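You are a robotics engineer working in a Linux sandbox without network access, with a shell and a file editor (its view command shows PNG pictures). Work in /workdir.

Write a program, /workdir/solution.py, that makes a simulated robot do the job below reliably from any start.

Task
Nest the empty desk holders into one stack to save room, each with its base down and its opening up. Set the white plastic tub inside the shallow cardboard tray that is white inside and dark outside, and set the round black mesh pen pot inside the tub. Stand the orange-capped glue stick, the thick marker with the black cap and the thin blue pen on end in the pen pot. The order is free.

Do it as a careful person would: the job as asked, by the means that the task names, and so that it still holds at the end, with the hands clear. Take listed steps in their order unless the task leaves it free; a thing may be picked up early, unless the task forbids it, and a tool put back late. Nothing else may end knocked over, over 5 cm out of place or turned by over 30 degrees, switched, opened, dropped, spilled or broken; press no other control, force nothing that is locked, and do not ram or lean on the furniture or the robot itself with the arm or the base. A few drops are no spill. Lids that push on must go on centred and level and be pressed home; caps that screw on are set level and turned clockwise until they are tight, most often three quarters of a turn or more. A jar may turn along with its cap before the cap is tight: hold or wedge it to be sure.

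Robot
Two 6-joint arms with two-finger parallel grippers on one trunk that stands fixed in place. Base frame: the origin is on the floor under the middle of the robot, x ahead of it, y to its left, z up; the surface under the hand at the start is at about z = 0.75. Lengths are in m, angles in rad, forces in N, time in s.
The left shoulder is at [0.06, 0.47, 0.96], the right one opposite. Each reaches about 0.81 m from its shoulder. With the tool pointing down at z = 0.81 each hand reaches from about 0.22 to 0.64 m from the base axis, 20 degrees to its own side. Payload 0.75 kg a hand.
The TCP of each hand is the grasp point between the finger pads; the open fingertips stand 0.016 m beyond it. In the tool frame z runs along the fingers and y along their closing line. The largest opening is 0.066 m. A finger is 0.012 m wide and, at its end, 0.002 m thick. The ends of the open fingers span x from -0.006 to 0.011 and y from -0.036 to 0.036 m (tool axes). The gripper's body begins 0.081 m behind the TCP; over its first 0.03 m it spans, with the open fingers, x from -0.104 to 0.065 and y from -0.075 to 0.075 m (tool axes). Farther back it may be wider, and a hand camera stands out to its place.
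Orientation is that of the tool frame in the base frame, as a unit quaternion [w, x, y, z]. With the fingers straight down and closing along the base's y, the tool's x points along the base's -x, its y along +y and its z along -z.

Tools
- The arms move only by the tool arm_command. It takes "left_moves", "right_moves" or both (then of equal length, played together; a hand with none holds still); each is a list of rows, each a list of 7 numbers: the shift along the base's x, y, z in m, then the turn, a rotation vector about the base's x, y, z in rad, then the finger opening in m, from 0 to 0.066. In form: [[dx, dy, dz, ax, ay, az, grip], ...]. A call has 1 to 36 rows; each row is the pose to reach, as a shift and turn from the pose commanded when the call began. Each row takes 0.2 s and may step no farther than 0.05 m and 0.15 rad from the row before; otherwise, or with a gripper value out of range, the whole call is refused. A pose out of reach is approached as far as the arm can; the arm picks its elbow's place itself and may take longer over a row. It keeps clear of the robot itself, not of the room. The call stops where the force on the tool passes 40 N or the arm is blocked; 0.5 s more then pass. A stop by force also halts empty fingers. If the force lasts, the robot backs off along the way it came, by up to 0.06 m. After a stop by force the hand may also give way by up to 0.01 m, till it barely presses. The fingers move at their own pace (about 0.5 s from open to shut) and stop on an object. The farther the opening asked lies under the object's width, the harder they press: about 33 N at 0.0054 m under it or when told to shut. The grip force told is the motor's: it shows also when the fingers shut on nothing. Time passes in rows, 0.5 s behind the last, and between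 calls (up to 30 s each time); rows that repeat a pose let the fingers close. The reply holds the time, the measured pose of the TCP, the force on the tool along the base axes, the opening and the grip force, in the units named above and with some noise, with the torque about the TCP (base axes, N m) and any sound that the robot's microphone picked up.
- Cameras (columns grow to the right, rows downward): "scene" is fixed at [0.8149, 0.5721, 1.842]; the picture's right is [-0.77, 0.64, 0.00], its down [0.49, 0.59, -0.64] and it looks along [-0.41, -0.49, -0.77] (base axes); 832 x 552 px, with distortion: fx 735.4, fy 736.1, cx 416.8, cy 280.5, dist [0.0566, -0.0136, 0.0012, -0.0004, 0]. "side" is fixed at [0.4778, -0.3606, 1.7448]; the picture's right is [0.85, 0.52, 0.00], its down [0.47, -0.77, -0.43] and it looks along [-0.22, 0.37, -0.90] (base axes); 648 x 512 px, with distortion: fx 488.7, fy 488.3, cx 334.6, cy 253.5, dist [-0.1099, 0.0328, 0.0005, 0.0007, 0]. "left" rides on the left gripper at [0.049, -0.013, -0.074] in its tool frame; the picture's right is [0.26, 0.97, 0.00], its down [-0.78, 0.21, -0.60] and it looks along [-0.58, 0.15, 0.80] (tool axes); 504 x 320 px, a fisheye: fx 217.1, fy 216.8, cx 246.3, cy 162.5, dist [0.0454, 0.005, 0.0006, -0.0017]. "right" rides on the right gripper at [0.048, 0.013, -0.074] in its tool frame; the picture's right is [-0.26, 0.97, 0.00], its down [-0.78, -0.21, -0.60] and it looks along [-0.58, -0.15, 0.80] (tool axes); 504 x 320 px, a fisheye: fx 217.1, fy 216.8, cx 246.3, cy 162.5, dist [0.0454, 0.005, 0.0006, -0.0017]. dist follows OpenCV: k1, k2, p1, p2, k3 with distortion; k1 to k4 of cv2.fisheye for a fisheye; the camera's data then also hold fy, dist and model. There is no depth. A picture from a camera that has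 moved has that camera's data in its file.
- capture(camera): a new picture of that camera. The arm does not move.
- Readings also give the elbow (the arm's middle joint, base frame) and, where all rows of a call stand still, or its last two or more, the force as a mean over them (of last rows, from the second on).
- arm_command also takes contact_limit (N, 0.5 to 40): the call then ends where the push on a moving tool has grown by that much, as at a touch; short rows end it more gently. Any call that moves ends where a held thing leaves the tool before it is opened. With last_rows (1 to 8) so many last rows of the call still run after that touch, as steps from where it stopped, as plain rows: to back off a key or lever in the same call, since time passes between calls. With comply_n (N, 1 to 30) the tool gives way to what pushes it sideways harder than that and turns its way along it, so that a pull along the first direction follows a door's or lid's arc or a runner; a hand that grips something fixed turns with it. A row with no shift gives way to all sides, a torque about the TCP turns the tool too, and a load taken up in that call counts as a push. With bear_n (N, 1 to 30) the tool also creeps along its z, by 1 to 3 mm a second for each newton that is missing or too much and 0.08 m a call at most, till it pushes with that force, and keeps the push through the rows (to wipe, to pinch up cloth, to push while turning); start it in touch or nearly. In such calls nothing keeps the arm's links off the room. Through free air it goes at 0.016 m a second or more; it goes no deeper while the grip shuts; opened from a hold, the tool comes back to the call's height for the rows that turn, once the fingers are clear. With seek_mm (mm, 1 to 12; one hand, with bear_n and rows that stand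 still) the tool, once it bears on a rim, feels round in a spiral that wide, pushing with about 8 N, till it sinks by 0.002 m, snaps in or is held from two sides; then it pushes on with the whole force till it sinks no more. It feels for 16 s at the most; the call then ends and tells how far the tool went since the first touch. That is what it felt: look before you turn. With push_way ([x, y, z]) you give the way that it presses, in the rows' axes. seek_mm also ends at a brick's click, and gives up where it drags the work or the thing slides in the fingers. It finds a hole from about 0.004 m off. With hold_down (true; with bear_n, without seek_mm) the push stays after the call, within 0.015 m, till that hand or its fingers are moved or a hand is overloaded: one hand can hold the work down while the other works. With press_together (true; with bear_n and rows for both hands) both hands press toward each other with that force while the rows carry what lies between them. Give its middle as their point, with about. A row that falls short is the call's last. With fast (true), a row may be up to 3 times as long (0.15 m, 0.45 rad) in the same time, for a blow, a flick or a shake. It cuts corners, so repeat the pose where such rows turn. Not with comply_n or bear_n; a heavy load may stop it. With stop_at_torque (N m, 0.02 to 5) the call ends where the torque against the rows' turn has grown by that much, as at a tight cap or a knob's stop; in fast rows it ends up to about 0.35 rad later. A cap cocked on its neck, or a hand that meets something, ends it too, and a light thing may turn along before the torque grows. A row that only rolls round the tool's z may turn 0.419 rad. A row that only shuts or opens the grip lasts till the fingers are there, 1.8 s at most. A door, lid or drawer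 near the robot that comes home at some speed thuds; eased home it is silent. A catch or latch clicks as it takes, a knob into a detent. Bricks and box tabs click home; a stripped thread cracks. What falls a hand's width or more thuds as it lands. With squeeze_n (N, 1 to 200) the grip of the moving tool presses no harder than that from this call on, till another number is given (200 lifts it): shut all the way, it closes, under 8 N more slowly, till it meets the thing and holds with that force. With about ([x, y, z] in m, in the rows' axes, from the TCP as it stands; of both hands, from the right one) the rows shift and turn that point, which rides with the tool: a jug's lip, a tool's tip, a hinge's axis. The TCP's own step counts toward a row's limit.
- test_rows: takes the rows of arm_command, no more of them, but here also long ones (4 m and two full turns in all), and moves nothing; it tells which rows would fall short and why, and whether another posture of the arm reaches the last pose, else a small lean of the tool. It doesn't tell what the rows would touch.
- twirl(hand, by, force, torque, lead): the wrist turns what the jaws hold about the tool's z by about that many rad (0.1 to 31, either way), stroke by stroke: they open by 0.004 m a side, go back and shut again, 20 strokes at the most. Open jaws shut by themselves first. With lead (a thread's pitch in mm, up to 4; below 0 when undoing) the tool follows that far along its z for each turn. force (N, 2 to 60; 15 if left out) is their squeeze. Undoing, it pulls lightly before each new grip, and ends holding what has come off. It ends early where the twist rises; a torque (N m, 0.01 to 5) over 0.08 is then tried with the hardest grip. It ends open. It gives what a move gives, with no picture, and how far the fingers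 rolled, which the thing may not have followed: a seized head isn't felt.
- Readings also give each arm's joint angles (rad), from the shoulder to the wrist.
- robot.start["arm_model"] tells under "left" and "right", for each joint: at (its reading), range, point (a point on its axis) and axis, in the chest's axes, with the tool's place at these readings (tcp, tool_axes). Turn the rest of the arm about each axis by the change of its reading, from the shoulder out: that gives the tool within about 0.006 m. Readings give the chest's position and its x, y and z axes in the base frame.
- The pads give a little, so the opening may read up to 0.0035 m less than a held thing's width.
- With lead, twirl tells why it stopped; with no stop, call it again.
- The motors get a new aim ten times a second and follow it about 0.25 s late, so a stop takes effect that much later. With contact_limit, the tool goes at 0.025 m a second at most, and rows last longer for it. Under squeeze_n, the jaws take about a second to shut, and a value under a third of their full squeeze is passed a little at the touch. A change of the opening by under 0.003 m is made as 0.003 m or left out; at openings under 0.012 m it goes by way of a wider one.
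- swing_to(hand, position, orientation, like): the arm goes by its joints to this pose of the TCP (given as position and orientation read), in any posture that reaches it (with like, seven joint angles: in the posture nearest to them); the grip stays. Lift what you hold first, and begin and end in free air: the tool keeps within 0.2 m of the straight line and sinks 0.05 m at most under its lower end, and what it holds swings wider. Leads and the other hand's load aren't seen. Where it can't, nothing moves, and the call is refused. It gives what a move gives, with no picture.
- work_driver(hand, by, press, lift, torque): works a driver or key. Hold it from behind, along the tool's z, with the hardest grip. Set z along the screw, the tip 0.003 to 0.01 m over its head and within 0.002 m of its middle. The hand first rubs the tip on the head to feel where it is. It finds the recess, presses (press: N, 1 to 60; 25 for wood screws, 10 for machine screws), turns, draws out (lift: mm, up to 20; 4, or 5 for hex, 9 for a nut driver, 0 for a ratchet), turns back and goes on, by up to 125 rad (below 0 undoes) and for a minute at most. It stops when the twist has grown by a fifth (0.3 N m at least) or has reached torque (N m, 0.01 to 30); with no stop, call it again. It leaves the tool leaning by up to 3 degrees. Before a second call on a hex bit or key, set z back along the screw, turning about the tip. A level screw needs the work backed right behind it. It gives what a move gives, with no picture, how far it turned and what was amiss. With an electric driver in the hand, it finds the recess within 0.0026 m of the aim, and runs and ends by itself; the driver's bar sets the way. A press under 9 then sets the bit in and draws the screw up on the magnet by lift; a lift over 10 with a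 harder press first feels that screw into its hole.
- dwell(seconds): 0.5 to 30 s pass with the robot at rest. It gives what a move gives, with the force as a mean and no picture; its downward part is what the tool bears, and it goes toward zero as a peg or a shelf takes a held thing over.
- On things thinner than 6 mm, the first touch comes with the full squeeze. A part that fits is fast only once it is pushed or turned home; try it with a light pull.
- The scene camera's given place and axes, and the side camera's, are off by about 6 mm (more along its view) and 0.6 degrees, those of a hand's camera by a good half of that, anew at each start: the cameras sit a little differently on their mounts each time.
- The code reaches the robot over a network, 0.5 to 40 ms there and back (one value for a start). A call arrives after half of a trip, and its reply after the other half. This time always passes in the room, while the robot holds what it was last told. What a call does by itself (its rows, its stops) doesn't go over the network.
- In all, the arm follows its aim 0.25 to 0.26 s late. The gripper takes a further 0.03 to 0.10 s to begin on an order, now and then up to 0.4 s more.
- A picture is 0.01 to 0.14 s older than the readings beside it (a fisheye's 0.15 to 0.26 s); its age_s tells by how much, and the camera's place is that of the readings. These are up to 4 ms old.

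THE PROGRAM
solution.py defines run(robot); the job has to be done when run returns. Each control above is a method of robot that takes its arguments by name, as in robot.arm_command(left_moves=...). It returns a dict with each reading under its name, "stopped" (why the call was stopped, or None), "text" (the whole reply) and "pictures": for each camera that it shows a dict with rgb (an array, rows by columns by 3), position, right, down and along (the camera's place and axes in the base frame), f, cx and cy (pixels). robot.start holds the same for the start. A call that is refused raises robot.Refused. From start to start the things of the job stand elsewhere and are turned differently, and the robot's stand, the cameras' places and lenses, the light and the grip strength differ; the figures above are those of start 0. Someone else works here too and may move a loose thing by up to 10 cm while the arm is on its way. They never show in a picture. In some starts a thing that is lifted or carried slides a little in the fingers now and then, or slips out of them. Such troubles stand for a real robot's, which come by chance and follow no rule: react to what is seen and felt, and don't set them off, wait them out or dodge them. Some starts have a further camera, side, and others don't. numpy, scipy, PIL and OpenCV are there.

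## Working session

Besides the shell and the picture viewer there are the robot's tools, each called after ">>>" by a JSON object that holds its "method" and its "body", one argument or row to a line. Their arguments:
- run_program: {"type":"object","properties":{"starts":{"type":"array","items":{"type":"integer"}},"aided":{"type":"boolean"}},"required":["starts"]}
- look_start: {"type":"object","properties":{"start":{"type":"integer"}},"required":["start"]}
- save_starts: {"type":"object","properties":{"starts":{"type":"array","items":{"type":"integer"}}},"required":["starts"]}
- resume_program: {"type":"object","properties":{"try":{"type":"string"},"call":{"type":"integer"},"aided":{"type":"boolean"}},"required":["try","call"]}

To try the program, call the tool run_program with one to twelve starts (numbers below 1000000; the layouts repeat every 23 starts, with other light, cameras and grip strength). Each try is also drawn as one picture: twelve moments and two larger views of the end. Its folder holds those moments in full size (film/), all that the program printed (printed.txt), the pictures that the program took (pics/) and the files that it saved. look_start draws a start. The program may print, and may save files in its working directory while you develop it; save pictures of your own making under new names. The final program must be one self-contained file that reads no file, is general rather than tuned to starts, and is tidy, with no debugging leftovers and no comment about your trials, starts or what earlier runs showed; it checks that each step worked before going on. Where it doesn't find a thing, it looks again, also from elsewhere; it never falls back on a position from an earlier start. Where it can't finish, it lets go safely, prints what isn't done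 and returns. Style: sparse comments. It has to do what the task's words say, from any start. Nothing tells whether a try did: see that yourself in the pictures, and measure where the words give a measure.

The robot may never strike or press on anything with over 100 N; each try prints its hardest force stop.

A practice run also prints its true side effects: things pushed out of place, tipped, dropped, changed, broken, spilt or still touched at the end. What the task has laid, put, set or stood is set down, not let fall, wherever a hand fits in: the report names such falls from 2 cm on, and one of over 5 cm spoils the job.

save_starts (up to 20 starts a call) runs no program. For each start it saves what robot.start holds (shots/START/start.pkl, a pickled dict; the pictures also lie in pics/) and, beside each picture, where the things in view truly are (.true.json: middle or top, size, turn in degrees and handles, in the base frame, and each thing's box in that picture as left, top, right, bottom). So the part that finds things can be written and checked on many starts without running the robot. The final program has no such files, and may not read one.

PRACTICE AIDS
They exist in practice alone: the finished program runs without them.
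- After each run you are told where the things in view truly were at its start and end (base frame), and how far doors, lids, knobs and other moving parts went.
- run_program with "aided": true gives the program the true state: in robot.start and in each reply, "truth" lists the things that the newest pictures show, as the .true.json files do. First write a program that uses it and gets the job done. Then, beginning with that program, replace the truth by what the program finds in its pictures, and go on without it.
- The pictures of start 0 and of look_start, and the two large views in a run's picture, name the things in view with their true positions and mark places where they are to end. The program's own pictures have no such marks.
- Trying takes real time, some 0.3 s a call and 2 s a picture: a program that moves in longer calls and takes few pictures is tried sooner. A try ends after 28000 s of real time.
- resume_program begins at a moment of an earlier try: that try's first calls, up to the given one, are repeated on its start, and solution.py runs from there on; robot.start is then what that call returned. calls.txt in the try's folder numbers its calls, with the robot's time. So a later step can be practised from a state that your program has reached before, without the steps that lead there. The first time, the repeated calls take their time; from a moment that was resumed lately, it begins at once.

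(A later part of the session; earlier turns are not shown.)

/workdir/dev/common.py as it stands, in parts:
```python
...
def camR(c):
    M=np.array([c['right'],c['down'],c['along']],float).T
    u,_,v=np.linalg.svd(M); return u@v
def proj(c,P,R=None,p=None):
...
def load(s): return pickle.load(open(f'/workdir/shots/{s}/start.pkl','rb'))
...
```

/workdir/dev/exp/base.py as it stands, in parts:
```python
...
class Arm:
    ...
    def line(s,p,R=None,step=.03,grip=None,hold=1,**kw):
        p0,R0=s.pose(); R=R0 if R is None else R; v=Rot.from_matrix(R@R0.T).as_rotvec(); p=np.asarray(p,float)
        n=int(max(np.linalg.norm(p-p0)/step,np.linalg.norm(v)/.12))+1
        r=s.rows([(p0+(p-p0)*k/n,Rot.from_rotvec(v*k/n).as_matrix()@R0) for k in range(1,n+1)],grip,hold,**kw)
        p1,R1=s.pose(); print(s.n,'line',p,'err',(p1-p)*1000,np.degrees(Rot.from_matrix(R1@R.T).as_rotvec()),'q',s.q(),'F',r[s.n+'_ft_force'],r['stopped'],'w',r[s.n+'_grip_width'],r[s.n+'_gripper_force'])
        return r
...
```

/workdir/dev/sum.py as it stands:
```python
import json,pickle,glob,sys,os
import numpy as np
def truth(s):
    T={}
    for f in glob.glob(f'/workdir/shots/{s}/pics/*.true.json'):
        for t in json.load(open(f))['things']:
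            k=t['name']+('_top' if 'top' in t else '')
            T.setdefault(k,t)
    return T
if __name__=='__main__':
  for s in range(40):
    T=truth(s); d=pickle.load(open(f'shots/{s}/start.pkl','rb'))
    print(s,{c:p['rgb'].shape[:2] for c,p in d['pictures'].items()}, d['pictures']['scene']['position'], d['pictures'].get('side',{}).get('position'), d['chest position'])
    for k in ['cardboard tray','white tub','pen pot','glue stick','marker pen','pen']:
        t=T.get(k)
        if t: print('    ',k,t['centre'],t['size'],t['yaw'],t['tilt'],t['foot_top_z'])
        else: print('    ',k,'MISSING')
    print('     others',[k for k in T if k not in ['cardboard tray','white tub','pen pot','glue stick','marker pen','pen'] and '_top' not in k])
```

>>> {"method": "run_program", "body": {
  "starts": [2],
  "aided": true
}}

```text
start 2: the program ran to its end; ended at 78 s after 55 calls; force stops 0; side effects: none; picture: runs/003_start2/film.png
truly, at the start (base frame, m): white tub middle [0.406, -0.205, 0.8], turned 9.0 degrees; cardboard tray top [0.47, 0.053, 0.751], turned -83.0 degrees; pen pot middle [0.272, 0.239, 0.799], turned -36.0 degrees; white tub top [0.406, -0.205, 0.753], turned 9.0 degrees; glue stick middle [0.496, 0.313, 0.798], turned 89.0 degrees; pen pot top [0.272, 0.239, 0.754], turned -36.0 degrees; marker pen middle [0.534, 0.25, 0.759], turned -154.0 degrees; pen middle [0.403, 0.365, 0.755], turned 27.0 degrees; rubber stamp middle [0.459, 0.455, 0.789], turned -93.0 degrees; cardboard tray middle [0.461, 0.055, 0.773], turned -83.0 degrees; slip pad middle [0.589, 0.369, 0.754], turned -78.0 degrees; loose job slip middle [0.266, 0.506, 0.751], its own corners [[0.225, 0.555, 0.75], [0.234, 0.451, 0.75], [0.307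, 0.457, 0.75], [0.299, 0.561, 0.75]], 100% lying open; ink pad middle [0.416, 0.56, 0.757], turned -81.0 degrees; ink pad lid middle [0.49, 0.571, 0.755], turned to 178.0 degrees (shut 0.0, open 178.0); loose order slip middle [0.576, 0.527, 0.75], its own corners [[0.532, 0.574, 0.75], [0.546, 0.47, 0.75], [0.62, 0.48, 0.75], [0.606, 0.584, 0.75]], 100% lying open
truly, at the end (base frame, m): white tub middle [0.406, -0.205, 0.8], turned 9.0 degrees; cardboard tray top [0.47, 0.053, 0.751], turned -83.0 degrees; pen pot middle [0.272, 0.239, 0.799], turned -36.0 degrees; white tub top [0.406, -0.205, 0.753], turned 9.0 degrees; glue stick middle [0.496, 0.313, 0.798], turned 89.0 degrees; pen pot top [0.272, 0.239, 0.754], turned -36.0 degrees; marker pen middle [0.534, 0.25, 0.759], turned -154.0 degrees; pen middle [0.403, 0.365, 0.755], turned 27.0 degrees; paper scrap middle [0.5, -0.368, 0.752], turned -174.0 degrees; paper scrap middle [0.486, -0.416, 0.752], turned 167.0 degrees; loose job slip middle [0.266, 0.506, 0.751], its own corners [[0.225, 0.555, 0.75], [0.234, 0.451, 0.75], [0.307, 0.457, 0.75], [0.299, 0.561, 0.75]], 100% lying open; paper scrap middle [0.509, -0.406, 0.753], turned -164.0 degrees; rubber stamp middle [0.459, 0.455, 0.789], turned -93.0 degrees; paper scrap middle [0.507, -0.429, 0.751], turned -124.0 degrees; ink pad middle [0.416, 0.56, 0.757], turned -81.0 degrees; ink pad lid middle [0.49, 0.571, 0.755], turned to 178.0 degrees (shut 0.0, open 178.0)
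truly, parts that move: ink pad lid turns from 0 (shut) to 178 (open) degrees: 178 at the start, 178 to 178 on the way, 178 at the end
19 -0.01   1.457  0.04 ] F [8.6, -11.5, 3.2] None
left joint [0.42 0.3  1.  ] err [ 0.  -1.6 -2.1] [ 0.9167 -0.1146 -0.8021] q [-0.452  0.152  1.587  0.016  1.408 -0.442] F [14.3, -7.8, 3.3] None
left joint [0.42 0.3  1.  ] err [-1.2  3.   5.9] [-1.1344  2.1067  0.4862] q [-0.419  0.152  1.56  -0.031  1.456  1.147] F [-9.8, 3.0, -5.5] None
left joint [0.42 0.3  1.  ] err [ 1.6 -1.5 -6.1] [ 0.8104  0.6483 -0.1621] q [-0.447  0.164  1.583  0.009  1.41  -2.016] F [9.3, -4.5, 2.1] None
left joint [0.42 0.3  1.  ] err [-1.8  0.7  6. ] [-0.4233  1.1266  1.2677] q [-0.356  0.421  1.23  -0.182  1.911 -0.4  ] F [-17.7, 6.6, -5.5] None
left joint [0.42 0.3  1.  ] err [ 2.1  0.3 -7.5] [ 0.5012  1.4694 -0.2406] q [-0.459 -0.084  1.953  0.054  0.867 -0.131] F [13.9, -4.5, 2.4] None
left joint [0.25 0.24 0.93] err [0.2 1.4 4.4] [ 0.9167 -1.4896 -0.4583] q [-0.895 -0.11   2.131  0.033  1.117 -0.902] F [7.8, -9.5, -1.5] None
left joint [0.4 0.3 0.9] err [-7.7  3.4  4.4] [-0.6875  0.4584 -0.1146] q [-0.457  0.164  1.899 -0.017  1.08  -0.447] F [-10.7, 5.3, 0.0] None
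left joint [0.42 0.1  1.  ] err [ 5.2 -1.2 -4.8] [-0.4038  0.5166  0.2936] q [-0.777  0.339  1.367 -0.047  1.089  0.103] F [-11.9, 12.3, -5.2] None
left joint [0.42 0.1  1.  ] err [  2.2  -2.2 -10.4] [ 0.9744  1.0041 -0.0951] q [-0.787  0.349  1.363 -0.035  1.105  2.716] F [13.8, -12.6, 3.1] None
left joint [0.45 0.1  1.  ] err [-1.   0.3 -0.1] [ 2.1617 -0.2766  0.7809] q [-0.606  0.227  1.703 -0.792  0.618 -2.531] F [14.0, -10.3, 0.1] None
dict_keys(['stopped', 'text', 'taken', 'truth', 'pictures']) taken
left joint [0.4  0.1  1.05] err [ 0.4 -1.4 -0.5] [ 0.      0.1146 -0.3438] q [-0.827  0.571  0.768 -0.002  1.805 -0.822] F [4.7, -3.8, 4.1] None
right joint [ 0.33 -0.13  1.08] err [-0.3  0.4 -1. ] [-0.3279  0.0863  0.1593] q [ 0.515 -0.084  2.051  1.396  0.981 -1.817] F [0.3, -2.4, 5.1] None
left joint [0.4  0.1  1.05] err [-2.5 -1.1 -0.3] [ 0.      1.1345 -0.    ] q [-0.827  0.571  0.768 -0.016  1.817  0.74 ] F [-7.4, 7.5, -3.9] None
left grip 0.01 0.0097 0.1 [-7.6, 9.7, -4.0]
right joint [ 0.3 -0.3  1.1] err [-0.1  1.3 -0.1] [-0.1146 -0.2292  0.6875] q [ 0.623 -0.208  1.665 -0.003  1.682  0.609] F [-0.1, -0.4, -9.7] None
left joint [0.3  0.5  1.05] err [1.5 0.1 4.4] [ 0.3438  0.9167 -0.4584] q [ 0.119 -0.372  1.967  0.007  1.562  0.129] F [10.7, 0.6, 7.1] None
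right joint [ 0.35 -0.25  0.95] err [-3.5 -2.7 13.4] [ 0.5729 -1.6042  0.    ] q [ 0.654  0.033  1.861 -0.009  1.222  0.656] F [3.1, 1.0, 7.2] None
```

```bash
cd /workdir; ls runs/003_start2 runs/003_start2/pics | head -90; head -c 3500 runs/003_start2/printed.txt; head -20 runs/003_start2/calls.txt
```

```text
runs/003_start2:
calls.txt
film
film.png
log.pkl
pics
printed.txt
solution.py

runs/003_start2/pics:
000_left.json
000_left.png
000_right.json
000_right.png
000_scene.json
000_scene.png
000_side.json
000_side.png
004_left.json
004_left.png
006_left.json
006_left.png
008_left.json
008_left.png
011_left.json
011_left.png
013_left.json
013_left.png
017_left.json
017_left.png
020_left.json
020_left.png
022_left.json
022_left.png
024_left.json
024_left.png
027_left.json
027_left.png
029_left.json
029_left.png
033_left.json
033_left.png
039_left.json
039_left.png
040_scene.json
040_scene.png
041_side.json
041_side.png
048_right.json
048_right.png
049_scene.json
049_scene.png
050_side.json
050_side.png
052_right.json
052_right.png
053_scene.json
053_scene.png
054_side.json
054_side.png
056_right.json
056_right.png
057_left.json
057_left.png
062_right.json
062_right.png
063_scene.json
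063_scene.png
064_side.json
064_side.png
066_right.json
066_right.png
<class 'list'> [{'name': 'white tub', 'centre': [0.406, -0.205, 0.8], 'size': [0.27, 0.17, 0.1], 'yaw': 9.0, 'tilt': 0, 'foot_top_z': [0.75, 0.85]}, {'name': 'cardboard tray', 'top': [0.47, 0.053, 0.751], 'size': [0.236, 0.38], 'yaw': -83.0}, {'name': 'pen pot', 'centre': [0.272, 0.239, 0.799], 'size': [0.08, 0.08
(array([0.3887, 0.2787, 1.0336]), array([[-0.9999,  0.    , -0.0107],
       [-0.    ,  1.    ,  0.0062],
       [ 0.0107,  0.0062, -0.9999]])) (array([0.3879, 0.2788, 1.0337]), array([[-1.    ,  0.    , -0.01  ],
       [-0.    ,  1.    ,  0.008 ],
       [ 0.01  ,  0.008 , -0.9999]])) (array([ 0.2871, -0.0401,  1.0549]), array([[-0.9999, -0.0025, -0.0099],
       [-0.0023,  0.9999, -0.0145],
       [ 0.0099, -0.0144, -0.9998]])) (array([ 0.287 , -0.0407,  1.0552]), array([[-1.    , -0.0001, -0.008 ],
       [ 0.0001,  0.9999, -0.014 ],
       [ 0.008 , -0.014 , -0.9999]]))
right joint [ 0.3  -0.6   1.05] err [ 0.8 -4.2  3.2] [1.8333 0.6875 0.1146] q [-0.524 -0.257  1.869  0.021  1.557 -0.525] F [11.5, -5.2, 6.8] None
t: 4.8
left_position: [0.3879, 0.2788, 1.0337]
left_orientation: [-0.005, 0.0, 1.0, 0.004]
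left_ft_force: [-1.0, 1.0, -0.9]
left_wrist_torque: [-0.12, -0.26, 0.02]
left_grip_width: 0.0661
left_gripper_force: 0.0
left_joint angles: [0.527, 0.079, 0.0, 1.562, 0.0, 1.513, 0.527]
left_elbow: [0.1318, 0.4279, 1.254]
right_position: [0.3008, -0.6042, 1.0532]
right_orientation: [-0.006, -0.001, 1.0, 0.016]
right_ft_force: [11.5, -5.2, 6.8]
right_wrist_torque: [0.12, 0.4, -0.02]
right_grip_width: 0.0661
right_gripper_force: 0.1
right_joint angles: [-0.524, -0.257, 0.0, 1.869, 0.021, 1.557, -0.525]
right_elbow: [0.0442, -0.4609, 1.2651]
right joints allow a turn about the tool's z of: [3.491, -2.443]
chest position: [0.0002, -0.0001, 0.9599]
chest axes: [[1.0, 0.0, 0.0], [0.0, 1.0, 0.0], [0.0, 0.0, 1.0]] []
left joint [0.3 0.3 1.1] err [ 6.4 -1.1  1.7] [0.2292 0.2292 0.1146] q [-0.606 -0.187  1.637 -0.     1.695 -0.607] F [10.4, -6.5, 6.1] None
left joint [0.35 0.1  1.1 ] err [-6.1  5.3 -2.3] [-0.211   0.1431  0.2221] q [-0.951  0.278  1.084  0.096  1.634 -0.593] F [-9.6, 14.6, -8.3] None
left joint [0.35 0.15 1.  ] err [-0.3 -4.4 -5.2] [ 0.1797  0.9278 -0.0546] q [-0.836  0.278  1.419 -0.01   1.457  0.04 ] F [8.6, -11.5, 3.2] None
left joint [0.42 0.3  1.  ] err [ 0.  -1.6 -2.1] [ 0.9167 -0.1146 -0.8021] q [-0.452  0.152  1.587  0.016  1.408 -0.442] F [14.3, -7.8, 3.3] None
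left joint [0.42 0.3  1.  ] err [-1.2  3.   5.9] [-1.1344  2.1067  0.4862] q [-0.419  0.152  1.56  -0.031  1.456  1.147] F [-9.8, 3.0, -5.5] None
left joint [0.42 0.3  1.  ] err [ 1.6 -1.5 -6.1] [ 0.8104  0.6483 -0.1621] q [-0.447  0.164  1.583  0.009  1.41  -2.016] F [9.3, -4.5, 2.1] None
left joint [0.42 0.3  1.  ] err [-1.8  0.7  6. ] [-0.4233  1.1266  1.2677] q [-0.356  0.421  1.23  -0.182  1.911 -0.4  ] F [-17.7, 6.6, -5.5] None
left joint [0.42 0.3  1.  ] err [ 2.1  0.3 -7.5] [ 0.5012  1.4694 -0.2406] q [-0.459 -0.084  1.953  0.054  0.867 -0.131] F [13.9, -4.5, 2.4] None
left joint [0.25 0.24 0.93] err [0.2 1.4 4.4] [ 0.9167 -1.4896 -0.4583] q [-0.895 -0.11   2.131  0.033  1.117 -0.902] F [7.8, -9.5, -1.5] None
left joint [0.4 0.3 0.9] err [-7.7  3.4  4.4] [-0.6875  0.4584 -0.1146] q [-0.457  0.164  1.899 -0.017  1.08  -0.447] F [-10.7, 5.3, 0.0] None
left joint [0.42 0.1  1.  ] err [ 5.2 -1.2 -4.8] [-0.4038  0.5166  0.2936] q [-0.777  0.339  1.367 -0.047  1.089  0.103] F [-11.9, 12.3, -5.2] None
left joint [0.42 0.1  1.  ] err [  2.2  -2.2 -101 4.8 s arm_command
2 6.1 s arm_command
3 6.1 s capture
4 8.0 s arm_command
5 8.0 s capture
6 9.7 s arm_command
7 9.8 s capture
8 11.9 s arm_command
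9 11.9 s capture
10 15.0 s arm_command
11 15.0 s capture
12 19.8 s arm_command
13 21.5 s arm_command
14 21.5 s capture
15 24.8 s arm_command
16 24.8 s capture
17 27.1 s arm_command
18 27.1 s capture
19 29.1 s arm_command
20 29.1 s capture
```

```bash
cd /workdir; cat > dev/pm.py <<'E'
import sys,cv2,numpy as np,glob,os
# pm.py out cols scale gamma files...
out=sys.argv[1]; cols=int(sys.argv[2]); sc=float(sys.argv[3]); gam=float(sys.argv[4]); ims=[]
for f in sys.argv[5:]:
    crop=None
    if '@' in f: f,c=f.split('@'); crop=[int(a) for a in c.split(',')]
    im=cv2.imread(f)
    if crop: im=im[crop[1]:crop[3],crop[0]:crop[2]]
    im=(255*(im/255.)**gam).astype(np.uint8)
    im=cv2.resize(im,None,fx=sc,fy=sc,interpolation=cv2.INTER_AREA if sc<1 else cv2.INTER_CUBIC)
    cv2.putText(im,os.path.basename(f)[:-4],(5,16),0,0.5,(0,255,255),1); ims.append(im)
h=max(i.shape[0] for i in ims); w=max(i.shape[1] for i in ims)
rows=(len(ims)+cols-1)//cols
M=np.zeros((rows*h,cols*w,3),np.uint8)
for k,i in enumerate(ims): M[k//cols*h:k//cols*h+i.shape[0],k%cols*w:k%cols*w+i.shape[1]]=i
cv2.imwrite(out,M)
E
python3 dev/pm.py view/a.png 4 1 0.8 $(ls runs/003_start2/pics/*_left.png | tail -n +2) runs/003_start2/pics/06[26]_right.png;  python3 dev/pm.py view/b.png 3 2 0.5 runs/003_start2/pics/0{48,52,56}_right.png@100,0,420,260
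```

```text
(no output)
```

View /workdir/view/a.png

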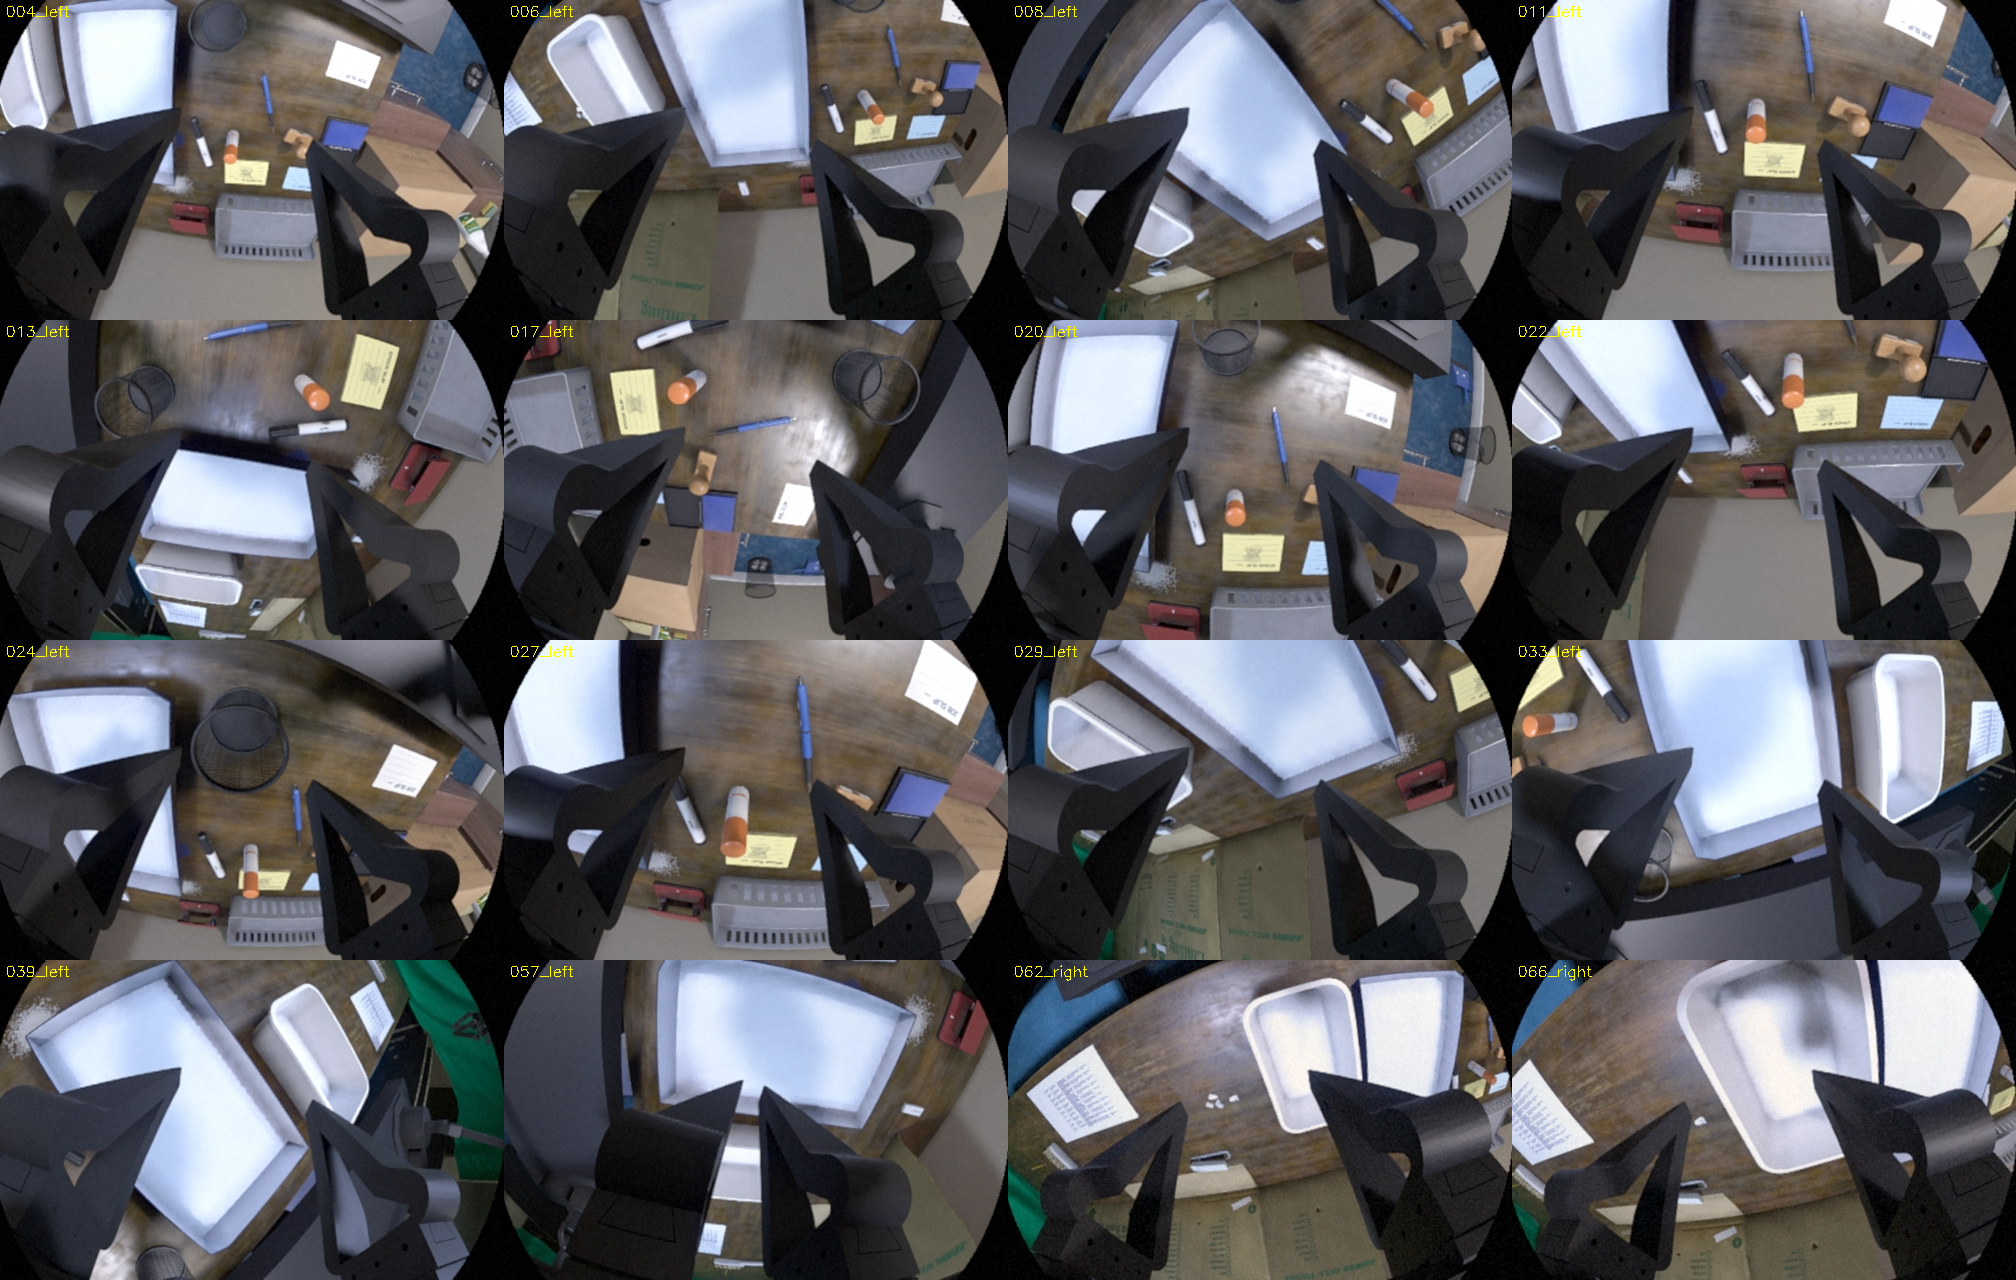

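View /workdir/view/b.png

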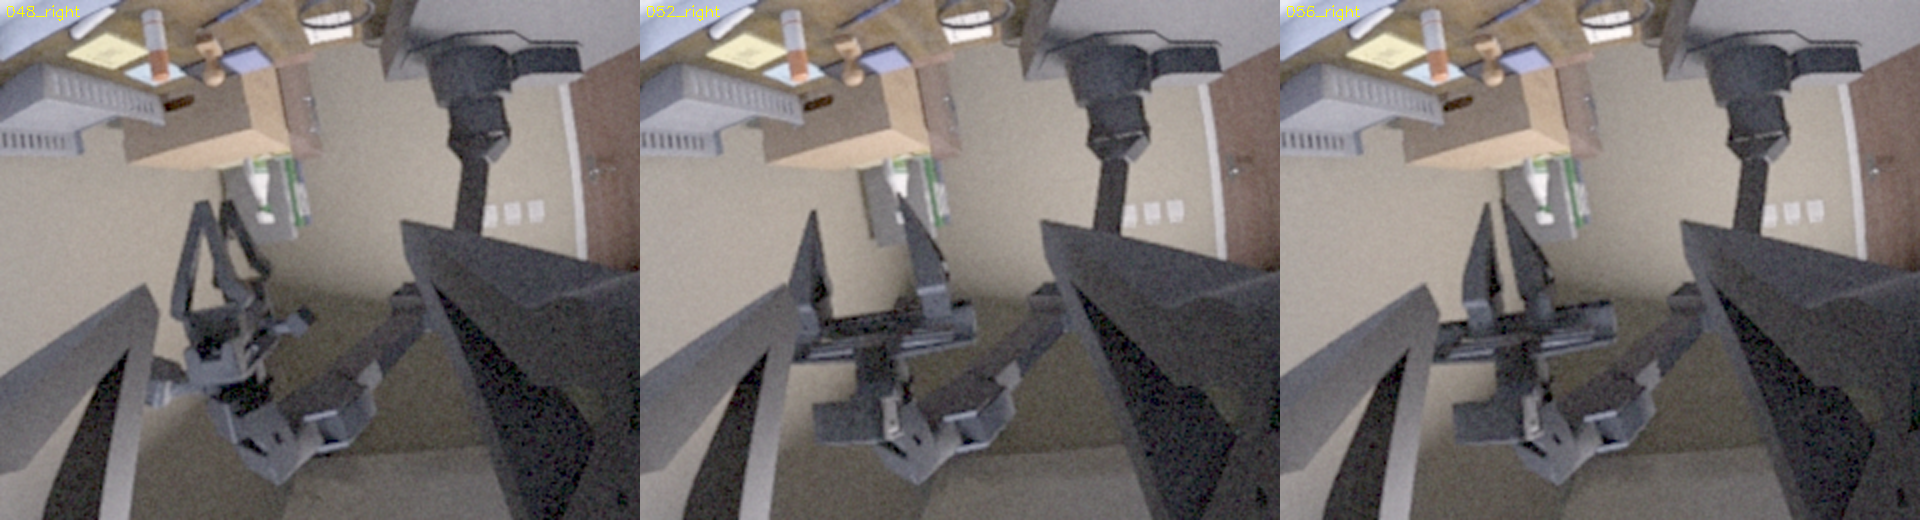

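```bash
cd /workdir; cat >> dev/common.py <<'E'
def tpose(l,n):
    w,x,y,z=l[n+'_orientation']; return np.array(l[n+'_position']),Rot.from_quat([x,y,z,w]).as_matrix()
def logpics(run):
    L=pickle.load(open(f'/workdir/runs/{run}/log.pkl','rb')); out=[]
    for n,kw,r in L:
        for c,p in (r.get('pictures') or {}).items(): out.append((c,p,r))
    return out
def rect(c,o,u,v,ur,vr,res,gam=0.55):
    U,V=np.meshgrid(np.arange(ur[0],ur[1],res),np.arange(vr[0],vr[1],res))
    uv=proj(c,o+U[...,None]*u+V[...,None]*v).astype(np.float32)
    im=cv2.remap(c['rgb'],uv[...,0],uv[...,1],cv2.INTER_CUBIC)[:,:,::-1]
    im=(255*(im/255.)**gam).astype(np.uint8).copy(); g=im.copy()
    for a in np.arange(-1,1,.02):
        x=int(round((a-ur[0])/res)); y=int(round((a-vr[0])/res)); col=(0,0,255) if abs(a)<1e-6 else (0,255,0)
        cv2.line(g,(x,0),(x,9999),col,1); cv2.line(g,(0,y),(9999,y),col,1)
    return cv2.addWeighted(im,.75,g,.25,0)
E
python3 - <<'E'
import sys; sys.path.insert(0,'dev')
from common import *
P=logpics('003_start2')
print([(i,c) for i,(c,p,r) in enumerate(P)])
ims=[]
for i,ax in [(19,0),(22,1),(25,1)]:
    c,p,r=P[i]; o,R=tpose(r,'left')
    ims.append(rect(p,o,R[:,ax],R[:,2],(-.14,.12),(-.22,.04),.0004))
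cv2.imwrite('view/a.png',np.hstack(ims))
E
```

```text
[(0, 'scene'), (1, 'right'), (2, 'left'), (3, 'side'), (4, 'left'), (5, 'left'), (6, 'left'), (7, 'left'), (8, 'left'), (9, 'left'), (10, 'left'), (11, 'left'), (12, 'left'), (13, 'left'), (14, 'left'), (15, 'left'), (16, 'left'), (17, 'scene'), (18, 'side'), (19, 'right'), (20, 'scene'), (21, 'side'), (22, 'right'), (23, 'scene'), (24, 'side'), (25, 'right'), (26, 'left'), (27, 'right'), (28, 'scene'), (29, 'side'), (30, 'right')]
```

View /workdir/view/a.png

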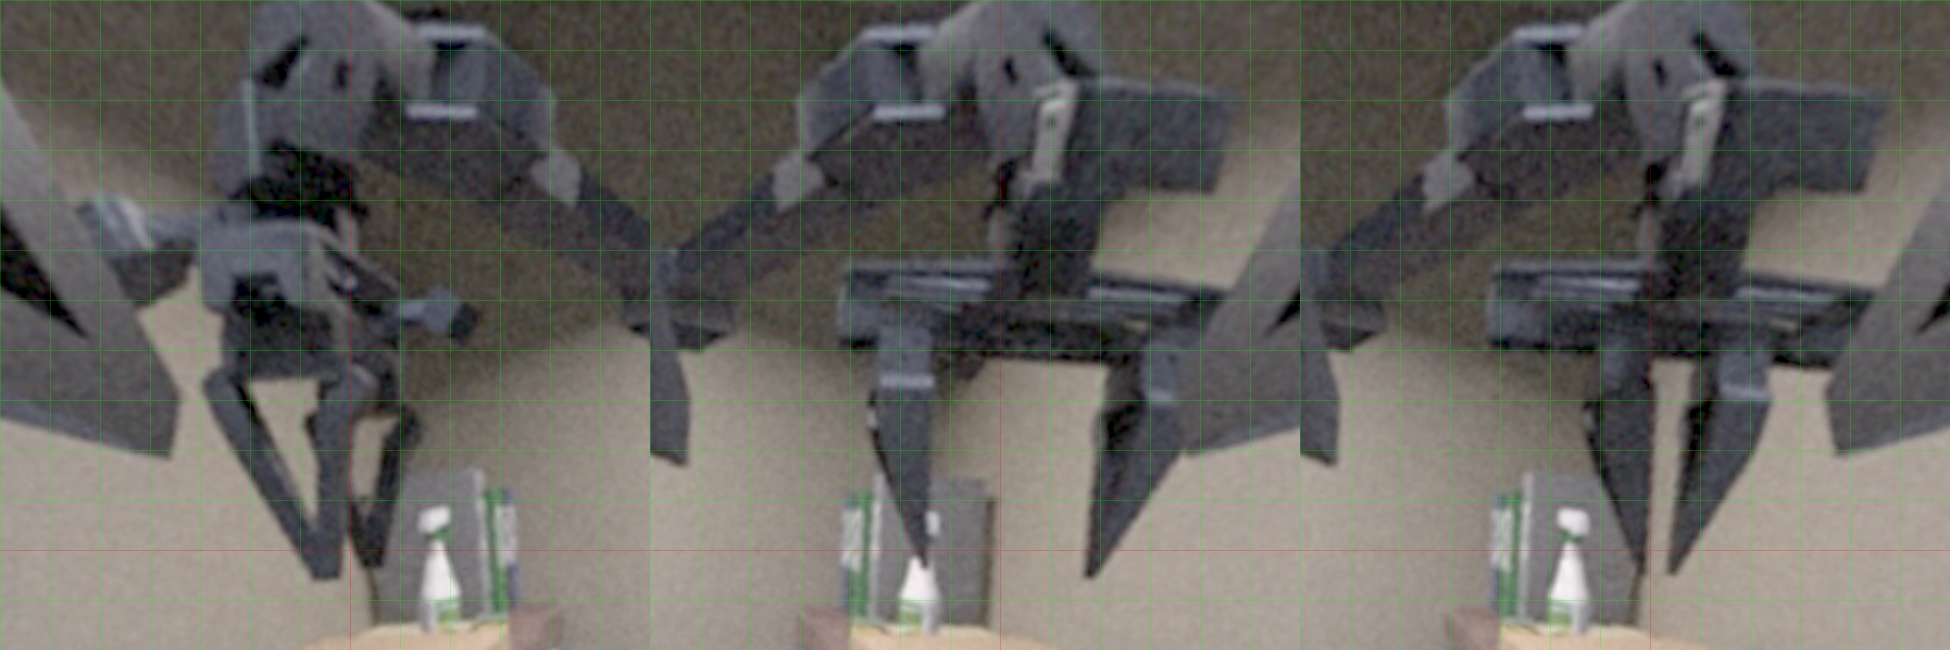

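```bash
cd /workdir; cat >> dev/common.py <<'E'
from sum import truth
def rrect(a,b,r,n=6):
    o=[]
    for k,(i,j) in enumerate([(1,1),(-1,1),(-1,-1),(1,-1)]):
        t=np.linspace(k,k+1,n)*np.pi/2; o.append(np.c_[i*(a-r)+r*np.cos(t),j*(b-r)+r*np.sin(t)])
    return np.vstack(o)
def dense(P,ds=.004,closed=True):
    Q=np.vstack([P,P[:1]]) if closed else P
    s=np.r_[0,np.cumsum(np.linalg.norm(np.diff(Q,axis=0),axis=1))]; t=np.arange(0,s[-1],ds)
    return np.stack([np.interp(t,s,Q[:,k]) for k in range(Q.shape[1])],1)
def place(P,t,z):
    a=np.radians(t['yaw']); R=np.array([[np.cos(a),-np.sin(a)],[np.sin(a),np.cos(a)]])
    return np.c_[P@R.T+t.get('centre',t.get('top'))[:2],np.full(len(P),z)]
def outlines(T):
    O={}
    for k,t in T.items():
        if 'corners' in t: O[k]=dense(np.array(t['corners']))
        elif k=='white tub': O[k]=place(dense(rrect(.135,.085,.03)),t,t['foot_top_z'][1])
        elif k=='pen pot':
            O[k]=place(dense(rrect(.039,.039,.039,12)),t,t['foot_top_z'][1]); O[k+'2']=place(dense(rrect(.039,.039,.039,12)),t,t['foot_top_z'][0])
        elif k=='glue stick':
            O[k]=place(dense(rrect(.012,.012,.012)),t,t['foot_top_z'][1]); O[k+'2']=place(dense(rrect(.012,.012,.012)),t,t['foot_top_z'][0])
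        elif k in('cardboard tray','slip pad','ink pad'): O[k]=place(dense(rrect(t['size'][0]/2,t['size'][1]/2,0)),t,t['foot_top_z'][1])
        elif k in('pen','marker pen'): O[k]=place(dense(rrect(t['size'][0]/2,t['size'][1]/2,0)),t,t['centre'][2])
    return O
def overlay(c,O,R=None,p=None,sc=2,gam=.8):
    im=cv2.resize((255*(c['rgb'][:,:,::-1]/255.)**gam).astype(np.uint8),None,fx=sc,fy=sc,interpolation=cv2.INTER_CUBIC)
    for k,P in O.items():
        for u,v in (proj(c,P,R,p)+.5)*sc-.5:
            if abs(u)<5000 and abs(v)<5000: cv2.circle(im,(int(round(u)),int(round(v))),1,(0,0,255),-1)
    return im
def grid(ims,cols):
    h=max(i.shape[0] for i in ims); w=max(i.shape[1] for i in ims); rows=(len(ims)+cols-1)//cols
    M=np.zeros((rows*h,cols*w,3),np.uint8)
    for k,i in enumerate(ims): M[k//cols*h:k//cols*h+i.shape[0],k%cols*w:k%cols*w+i.shape[1]]=i
    return M
E
python3 - <<'E'
import sys; sys.path.insert(0,'dev')
from common import *
P=logpics('003_start2'); O=outlines(truth(2))
cv2.imwrite('view/a.png',grid([overlay(P[i][1],O) for i in (4,5,8,9,12,27)],2))
E
```

```text
(no output)
```

View /workdir/view/a.png

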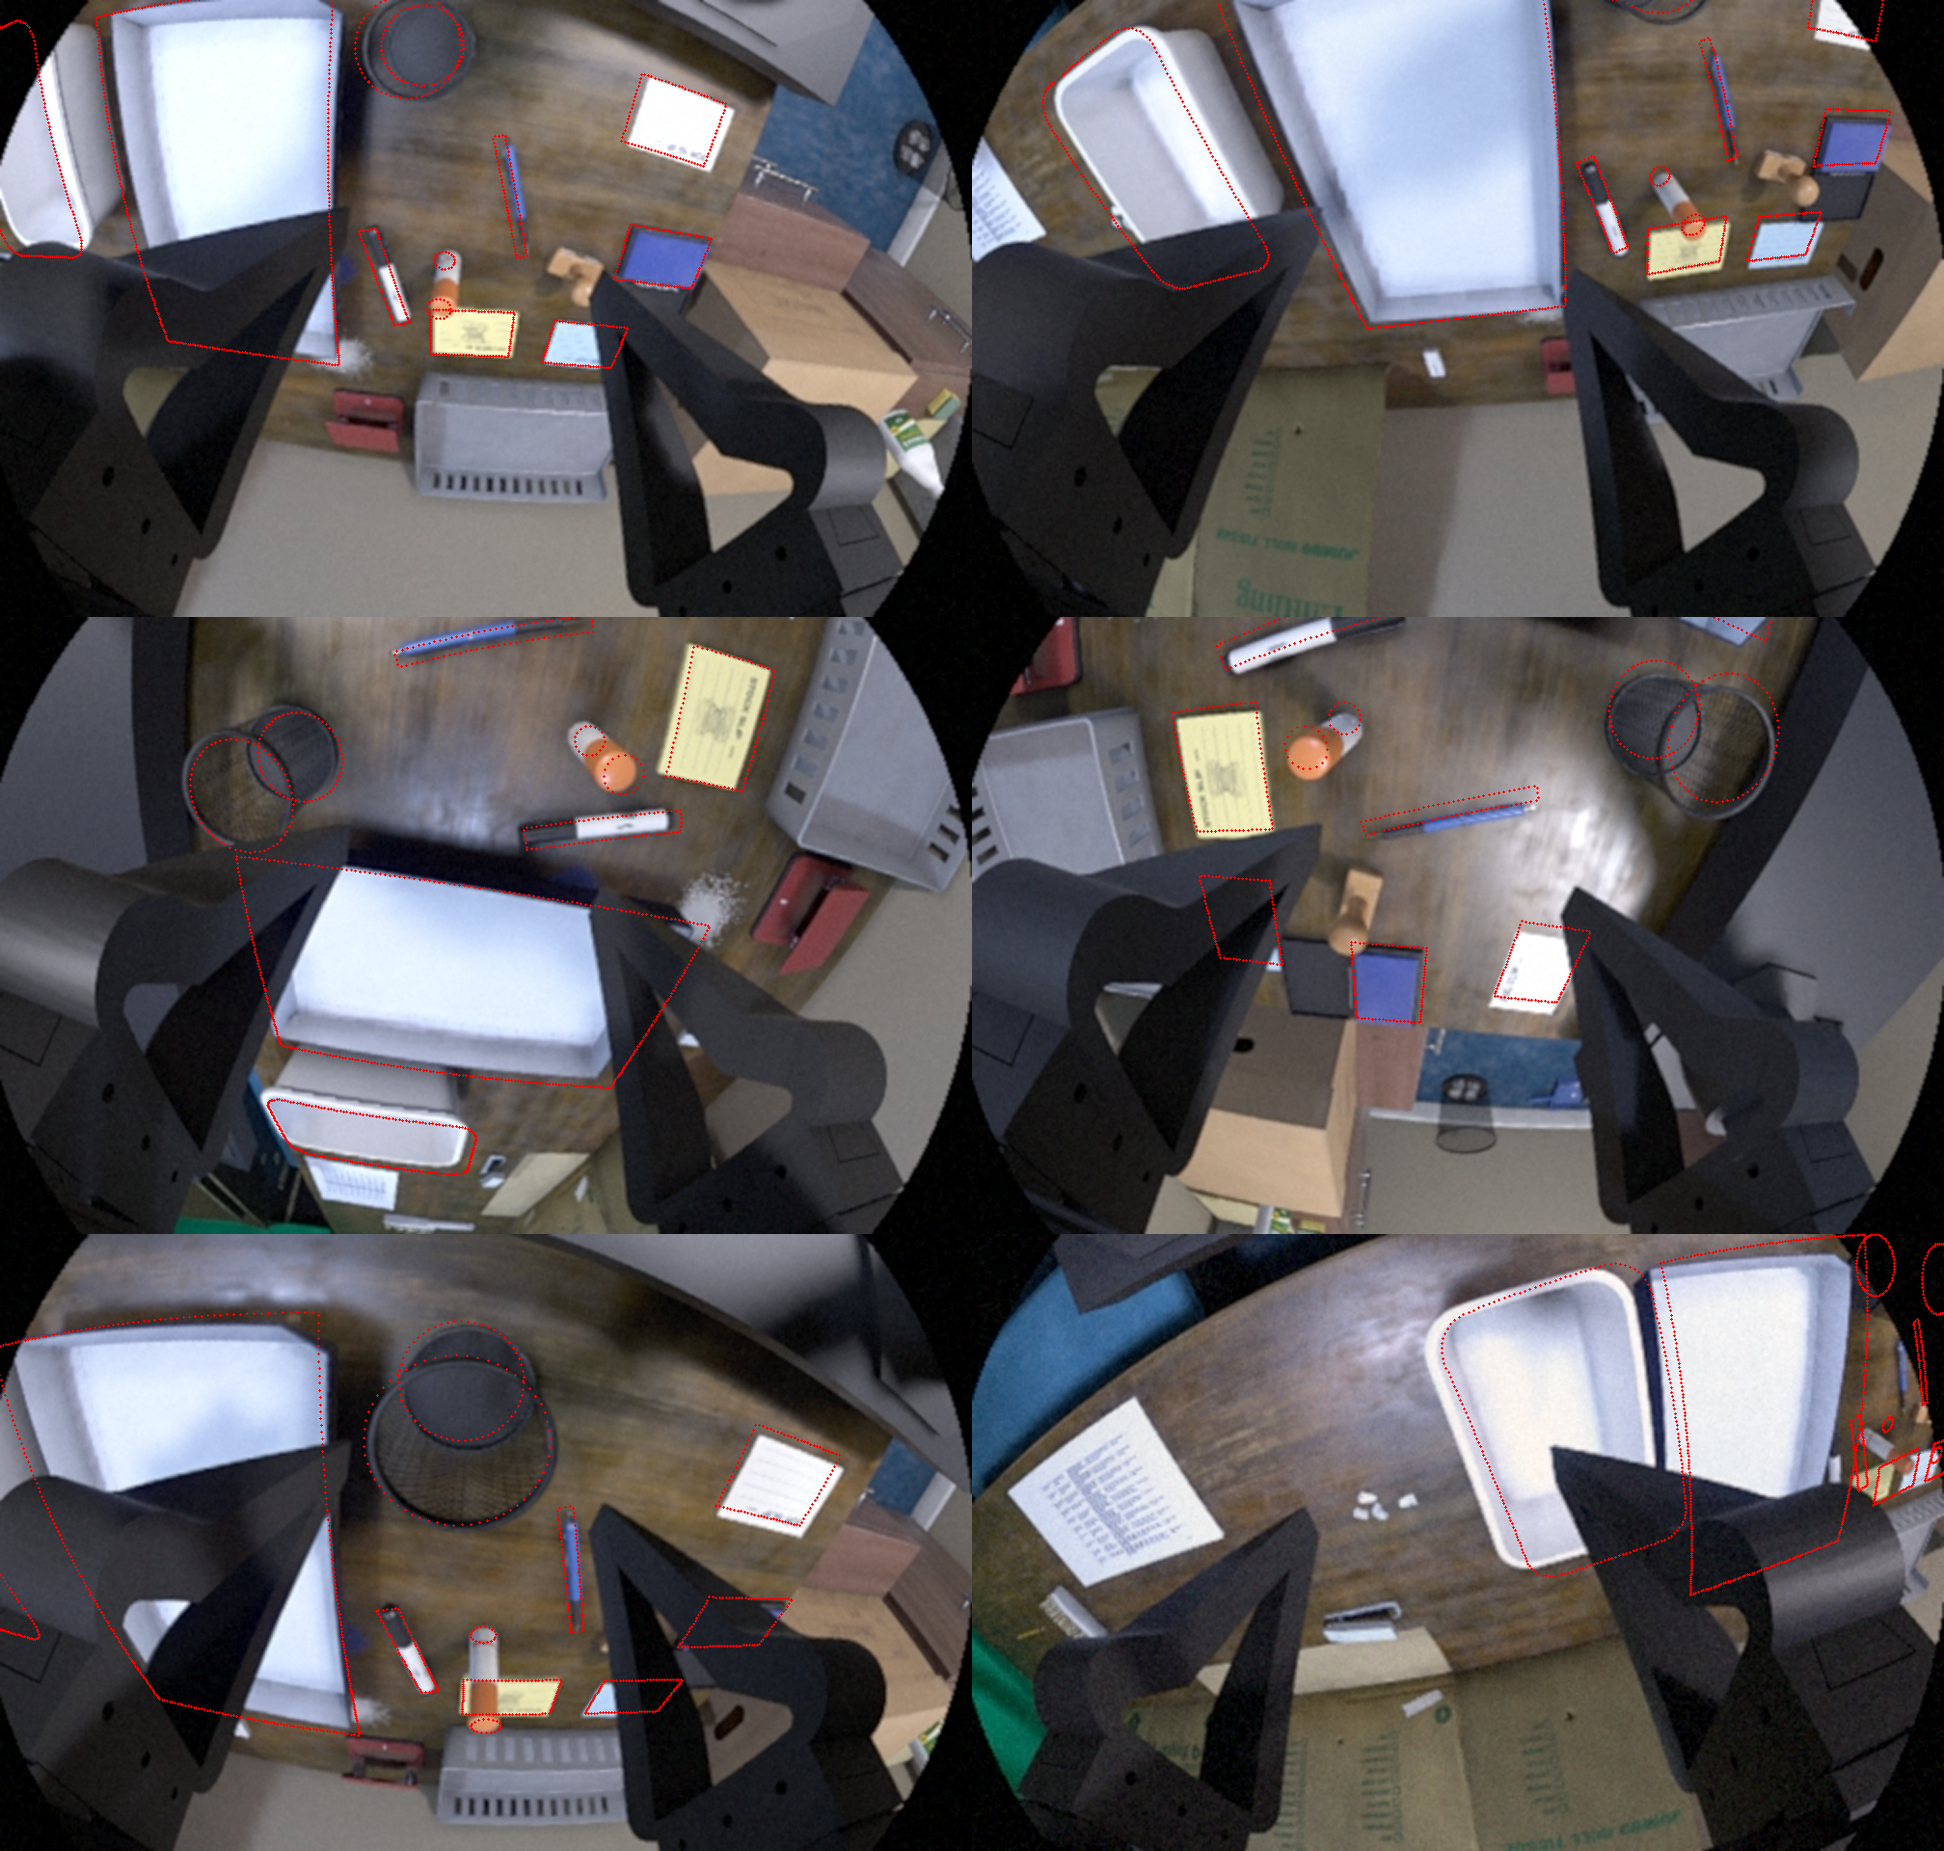

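```bash
cd /workdir
cat >> dev/common.py <<'E'
def samp(img,uv):
    sh=uv.shape[:-1]; m=uv.reshape(-1,uv.shape[-2],2).astype(np.float32)
    return cv2.remap(img,m[...,0],m[...,1],cv2.INTER_LINEAR,borderMode=cv2.BORDER_REPLICATE).reshape(sh+img.shape[2:])
def edge_obs(c,G,P,Tn,pol,R,p,rng):
    # pol +1: bright on the left of the tangent seen from above (inside for ccw), 0: dark ridge
    uv=proj(c,P,R,p); t=proj(c,P+Tn*1e-3,R,p)-uv; t/=np.linalg.norm(t,axis=1,keepdims=True)+1e-9; n=np.c_[t[:,1],-t[:,0]]
    s=np.arange(-rng-3,rng+3.01,.5); pr=sum(samp(G,uv[:,None]+s[None,:,None]*n[:,None]+k*t[:,None]) for k in(-1,0,1))/3
    step=pr[:,8:-4]-pr[:,4:-8]; ridge=np.minimum(pr[:,12:],pr[:,:-12])-pr[:,6:-6]
    r=np.where(pol[:,None]==0,ridge*3,step*pol[:,None]); s=s[6:-6]
    k=(r*(1-.3*(s/rng)**2)).argmax(1).clip(1,len(s)-2); i=np.arange(len(P)); a,b,d=r[i,k-1],r[i,k],r[i,k+1]
    off=s[k]+.25*np.clip((a-d)/np.minimum(a-2*b+d,-1e-6),-1,1)
    h,w=G.shape; ok=(uv[:,0]>3)&(uv[:,0]<w-4)&(uv[:,1]>3)&(uv[:,1]<h-4)&((P-p)@R[:,2]>0)
    if 'mask' in c: ok&=samp(c['mask'],uv[None])[0]>.99
    return uv+off[:,None]*n,n,np.clip(b/30,0,1)*ok
def tang(P):
    T=np.roll(P,-1,0)-np.roll(P,1,0); return T/np.linalg.norm(T,axis=1,keepdims=True)
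def fit_cam(c,curves,rngs=(12,8,5,3,2),x0=None,sp=.01,sr=.05):
    G=cv2.GaussianBlur(c['rgb'].astype(np.float32).mean(2),(0,0),.6)
    P=np.vstack([a for a,_ in curves]); Tn=np.vstack([tang(a) for a,_ in curves]); pol=np.concatenate([np.full(len(a),b) for a,b in curves])
    R0=camR(c); p0=np.array(c['position']); x=np.zeros(6) if x0 is None else x0
    f=lambda x:(Rot.from_rotvec(x[:3]).as_matrix()@R0,p0+x[3:])
    for rng in rngs:
        q,n,w=edge_obs(c,G,P,Tn,pol,*f(x),rng)
        r=least_squares(lambda x:np.r_[np.sqrt(w)*((proj(c,P,*f(x))-q)*n).sum(1),x[:3]/sr,x[3:]/sp],x,loss='cauchy',f_scale=max(.6,rng/4),x_scale=[.01]*3+[.003]*3); x=r.x
    e=abs(((proj(c,P,*f(x))-q)*n).sum(1)); J=r.jac; cov=np.linalg.inv(J.T@J)
    return x,f(x),(w*(e<1)).sum(),np.sqrt(np.diag(cov))
E
cat > dev/avg.py <<'E'
from common import *
acc={}
for s in range(40):
    d=load(s); T=truth(s); O=outlines(T)
    if 'cardboard tray' not in T: continue
    for cam in ['side']:
        c=d['pictures'][cam]
        cur=[(O[k],1) for k in ('white tub','slip pad') if k in O]
        for k in ('loose job slip','loose order slip'):
            if k in O:
                P=O[k]; cur.append((P if np.cross(P[:-1,:2]-P[:,:2].mean(0),np.diff(P[:,:2],axis=0)).sum()>0 else P[::-1],1))
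        x,(R,p),n,sd=fit_cam(c,cur,sp=.008,sr=.01)
        for k,z,a,b in [('cardboard tray',.796,.16,.24),('cardboard tray',.751,.16,.24),('white tub',.85,.15,.10),('white tub',.753,.15,.10),('pen',.757,.09,.02),('marker pen',.76,.09,.02)]:
            t=dict(T[k])
            if k=='cardboard tray' and t['yaw']>0: pass
            U,V=np.meshgrid(np.arange(-a,a,.0005),np.arange(b,-b,-.0005))
            uv=proj(c,place(np.c_[U.ravel(),V.ravel()],t,z),R,p).reshape(U.shape+(2,))
            acc.setdefault((k,z),[]).append(samp(c['rgb'],uv))
ims=[]
for (k,z),v in acc.items():
    im=np.percentile(np.array(v),65,axis=0); im=(255*(im/255)**.8).astype(np.uint8)[:,:,::-1].copy(); g=im.copy(); h,w=im.shape[:2]
    for a in range(-20,21):
        cv2.line(g,(w//2+a*40,0),(w//2+a*40,h),(0,255,0) if a else (0,0,255)); cv2.line(g,(0,h//2+a*40),(w,h//2+a*40),(0,255,0) if a else (0,0,255))
    ims.append(cv2.addWeighted(im,.8,g,.2,0))
pad=lambda i:cv2.copyMakeBorder(i,0,0,0,600-i.shape[1],0)
cv2.imwrite('/workdir/view/a.png',np.hstack([ims[0],ims[1],np.vstack([pad(i) for i in ims[2:]])]))
E
cd dev; time python3 -W ignore avg.py
```

```text
real	0m5.979s
user	0m9.159s
sys	0m0.732s
```

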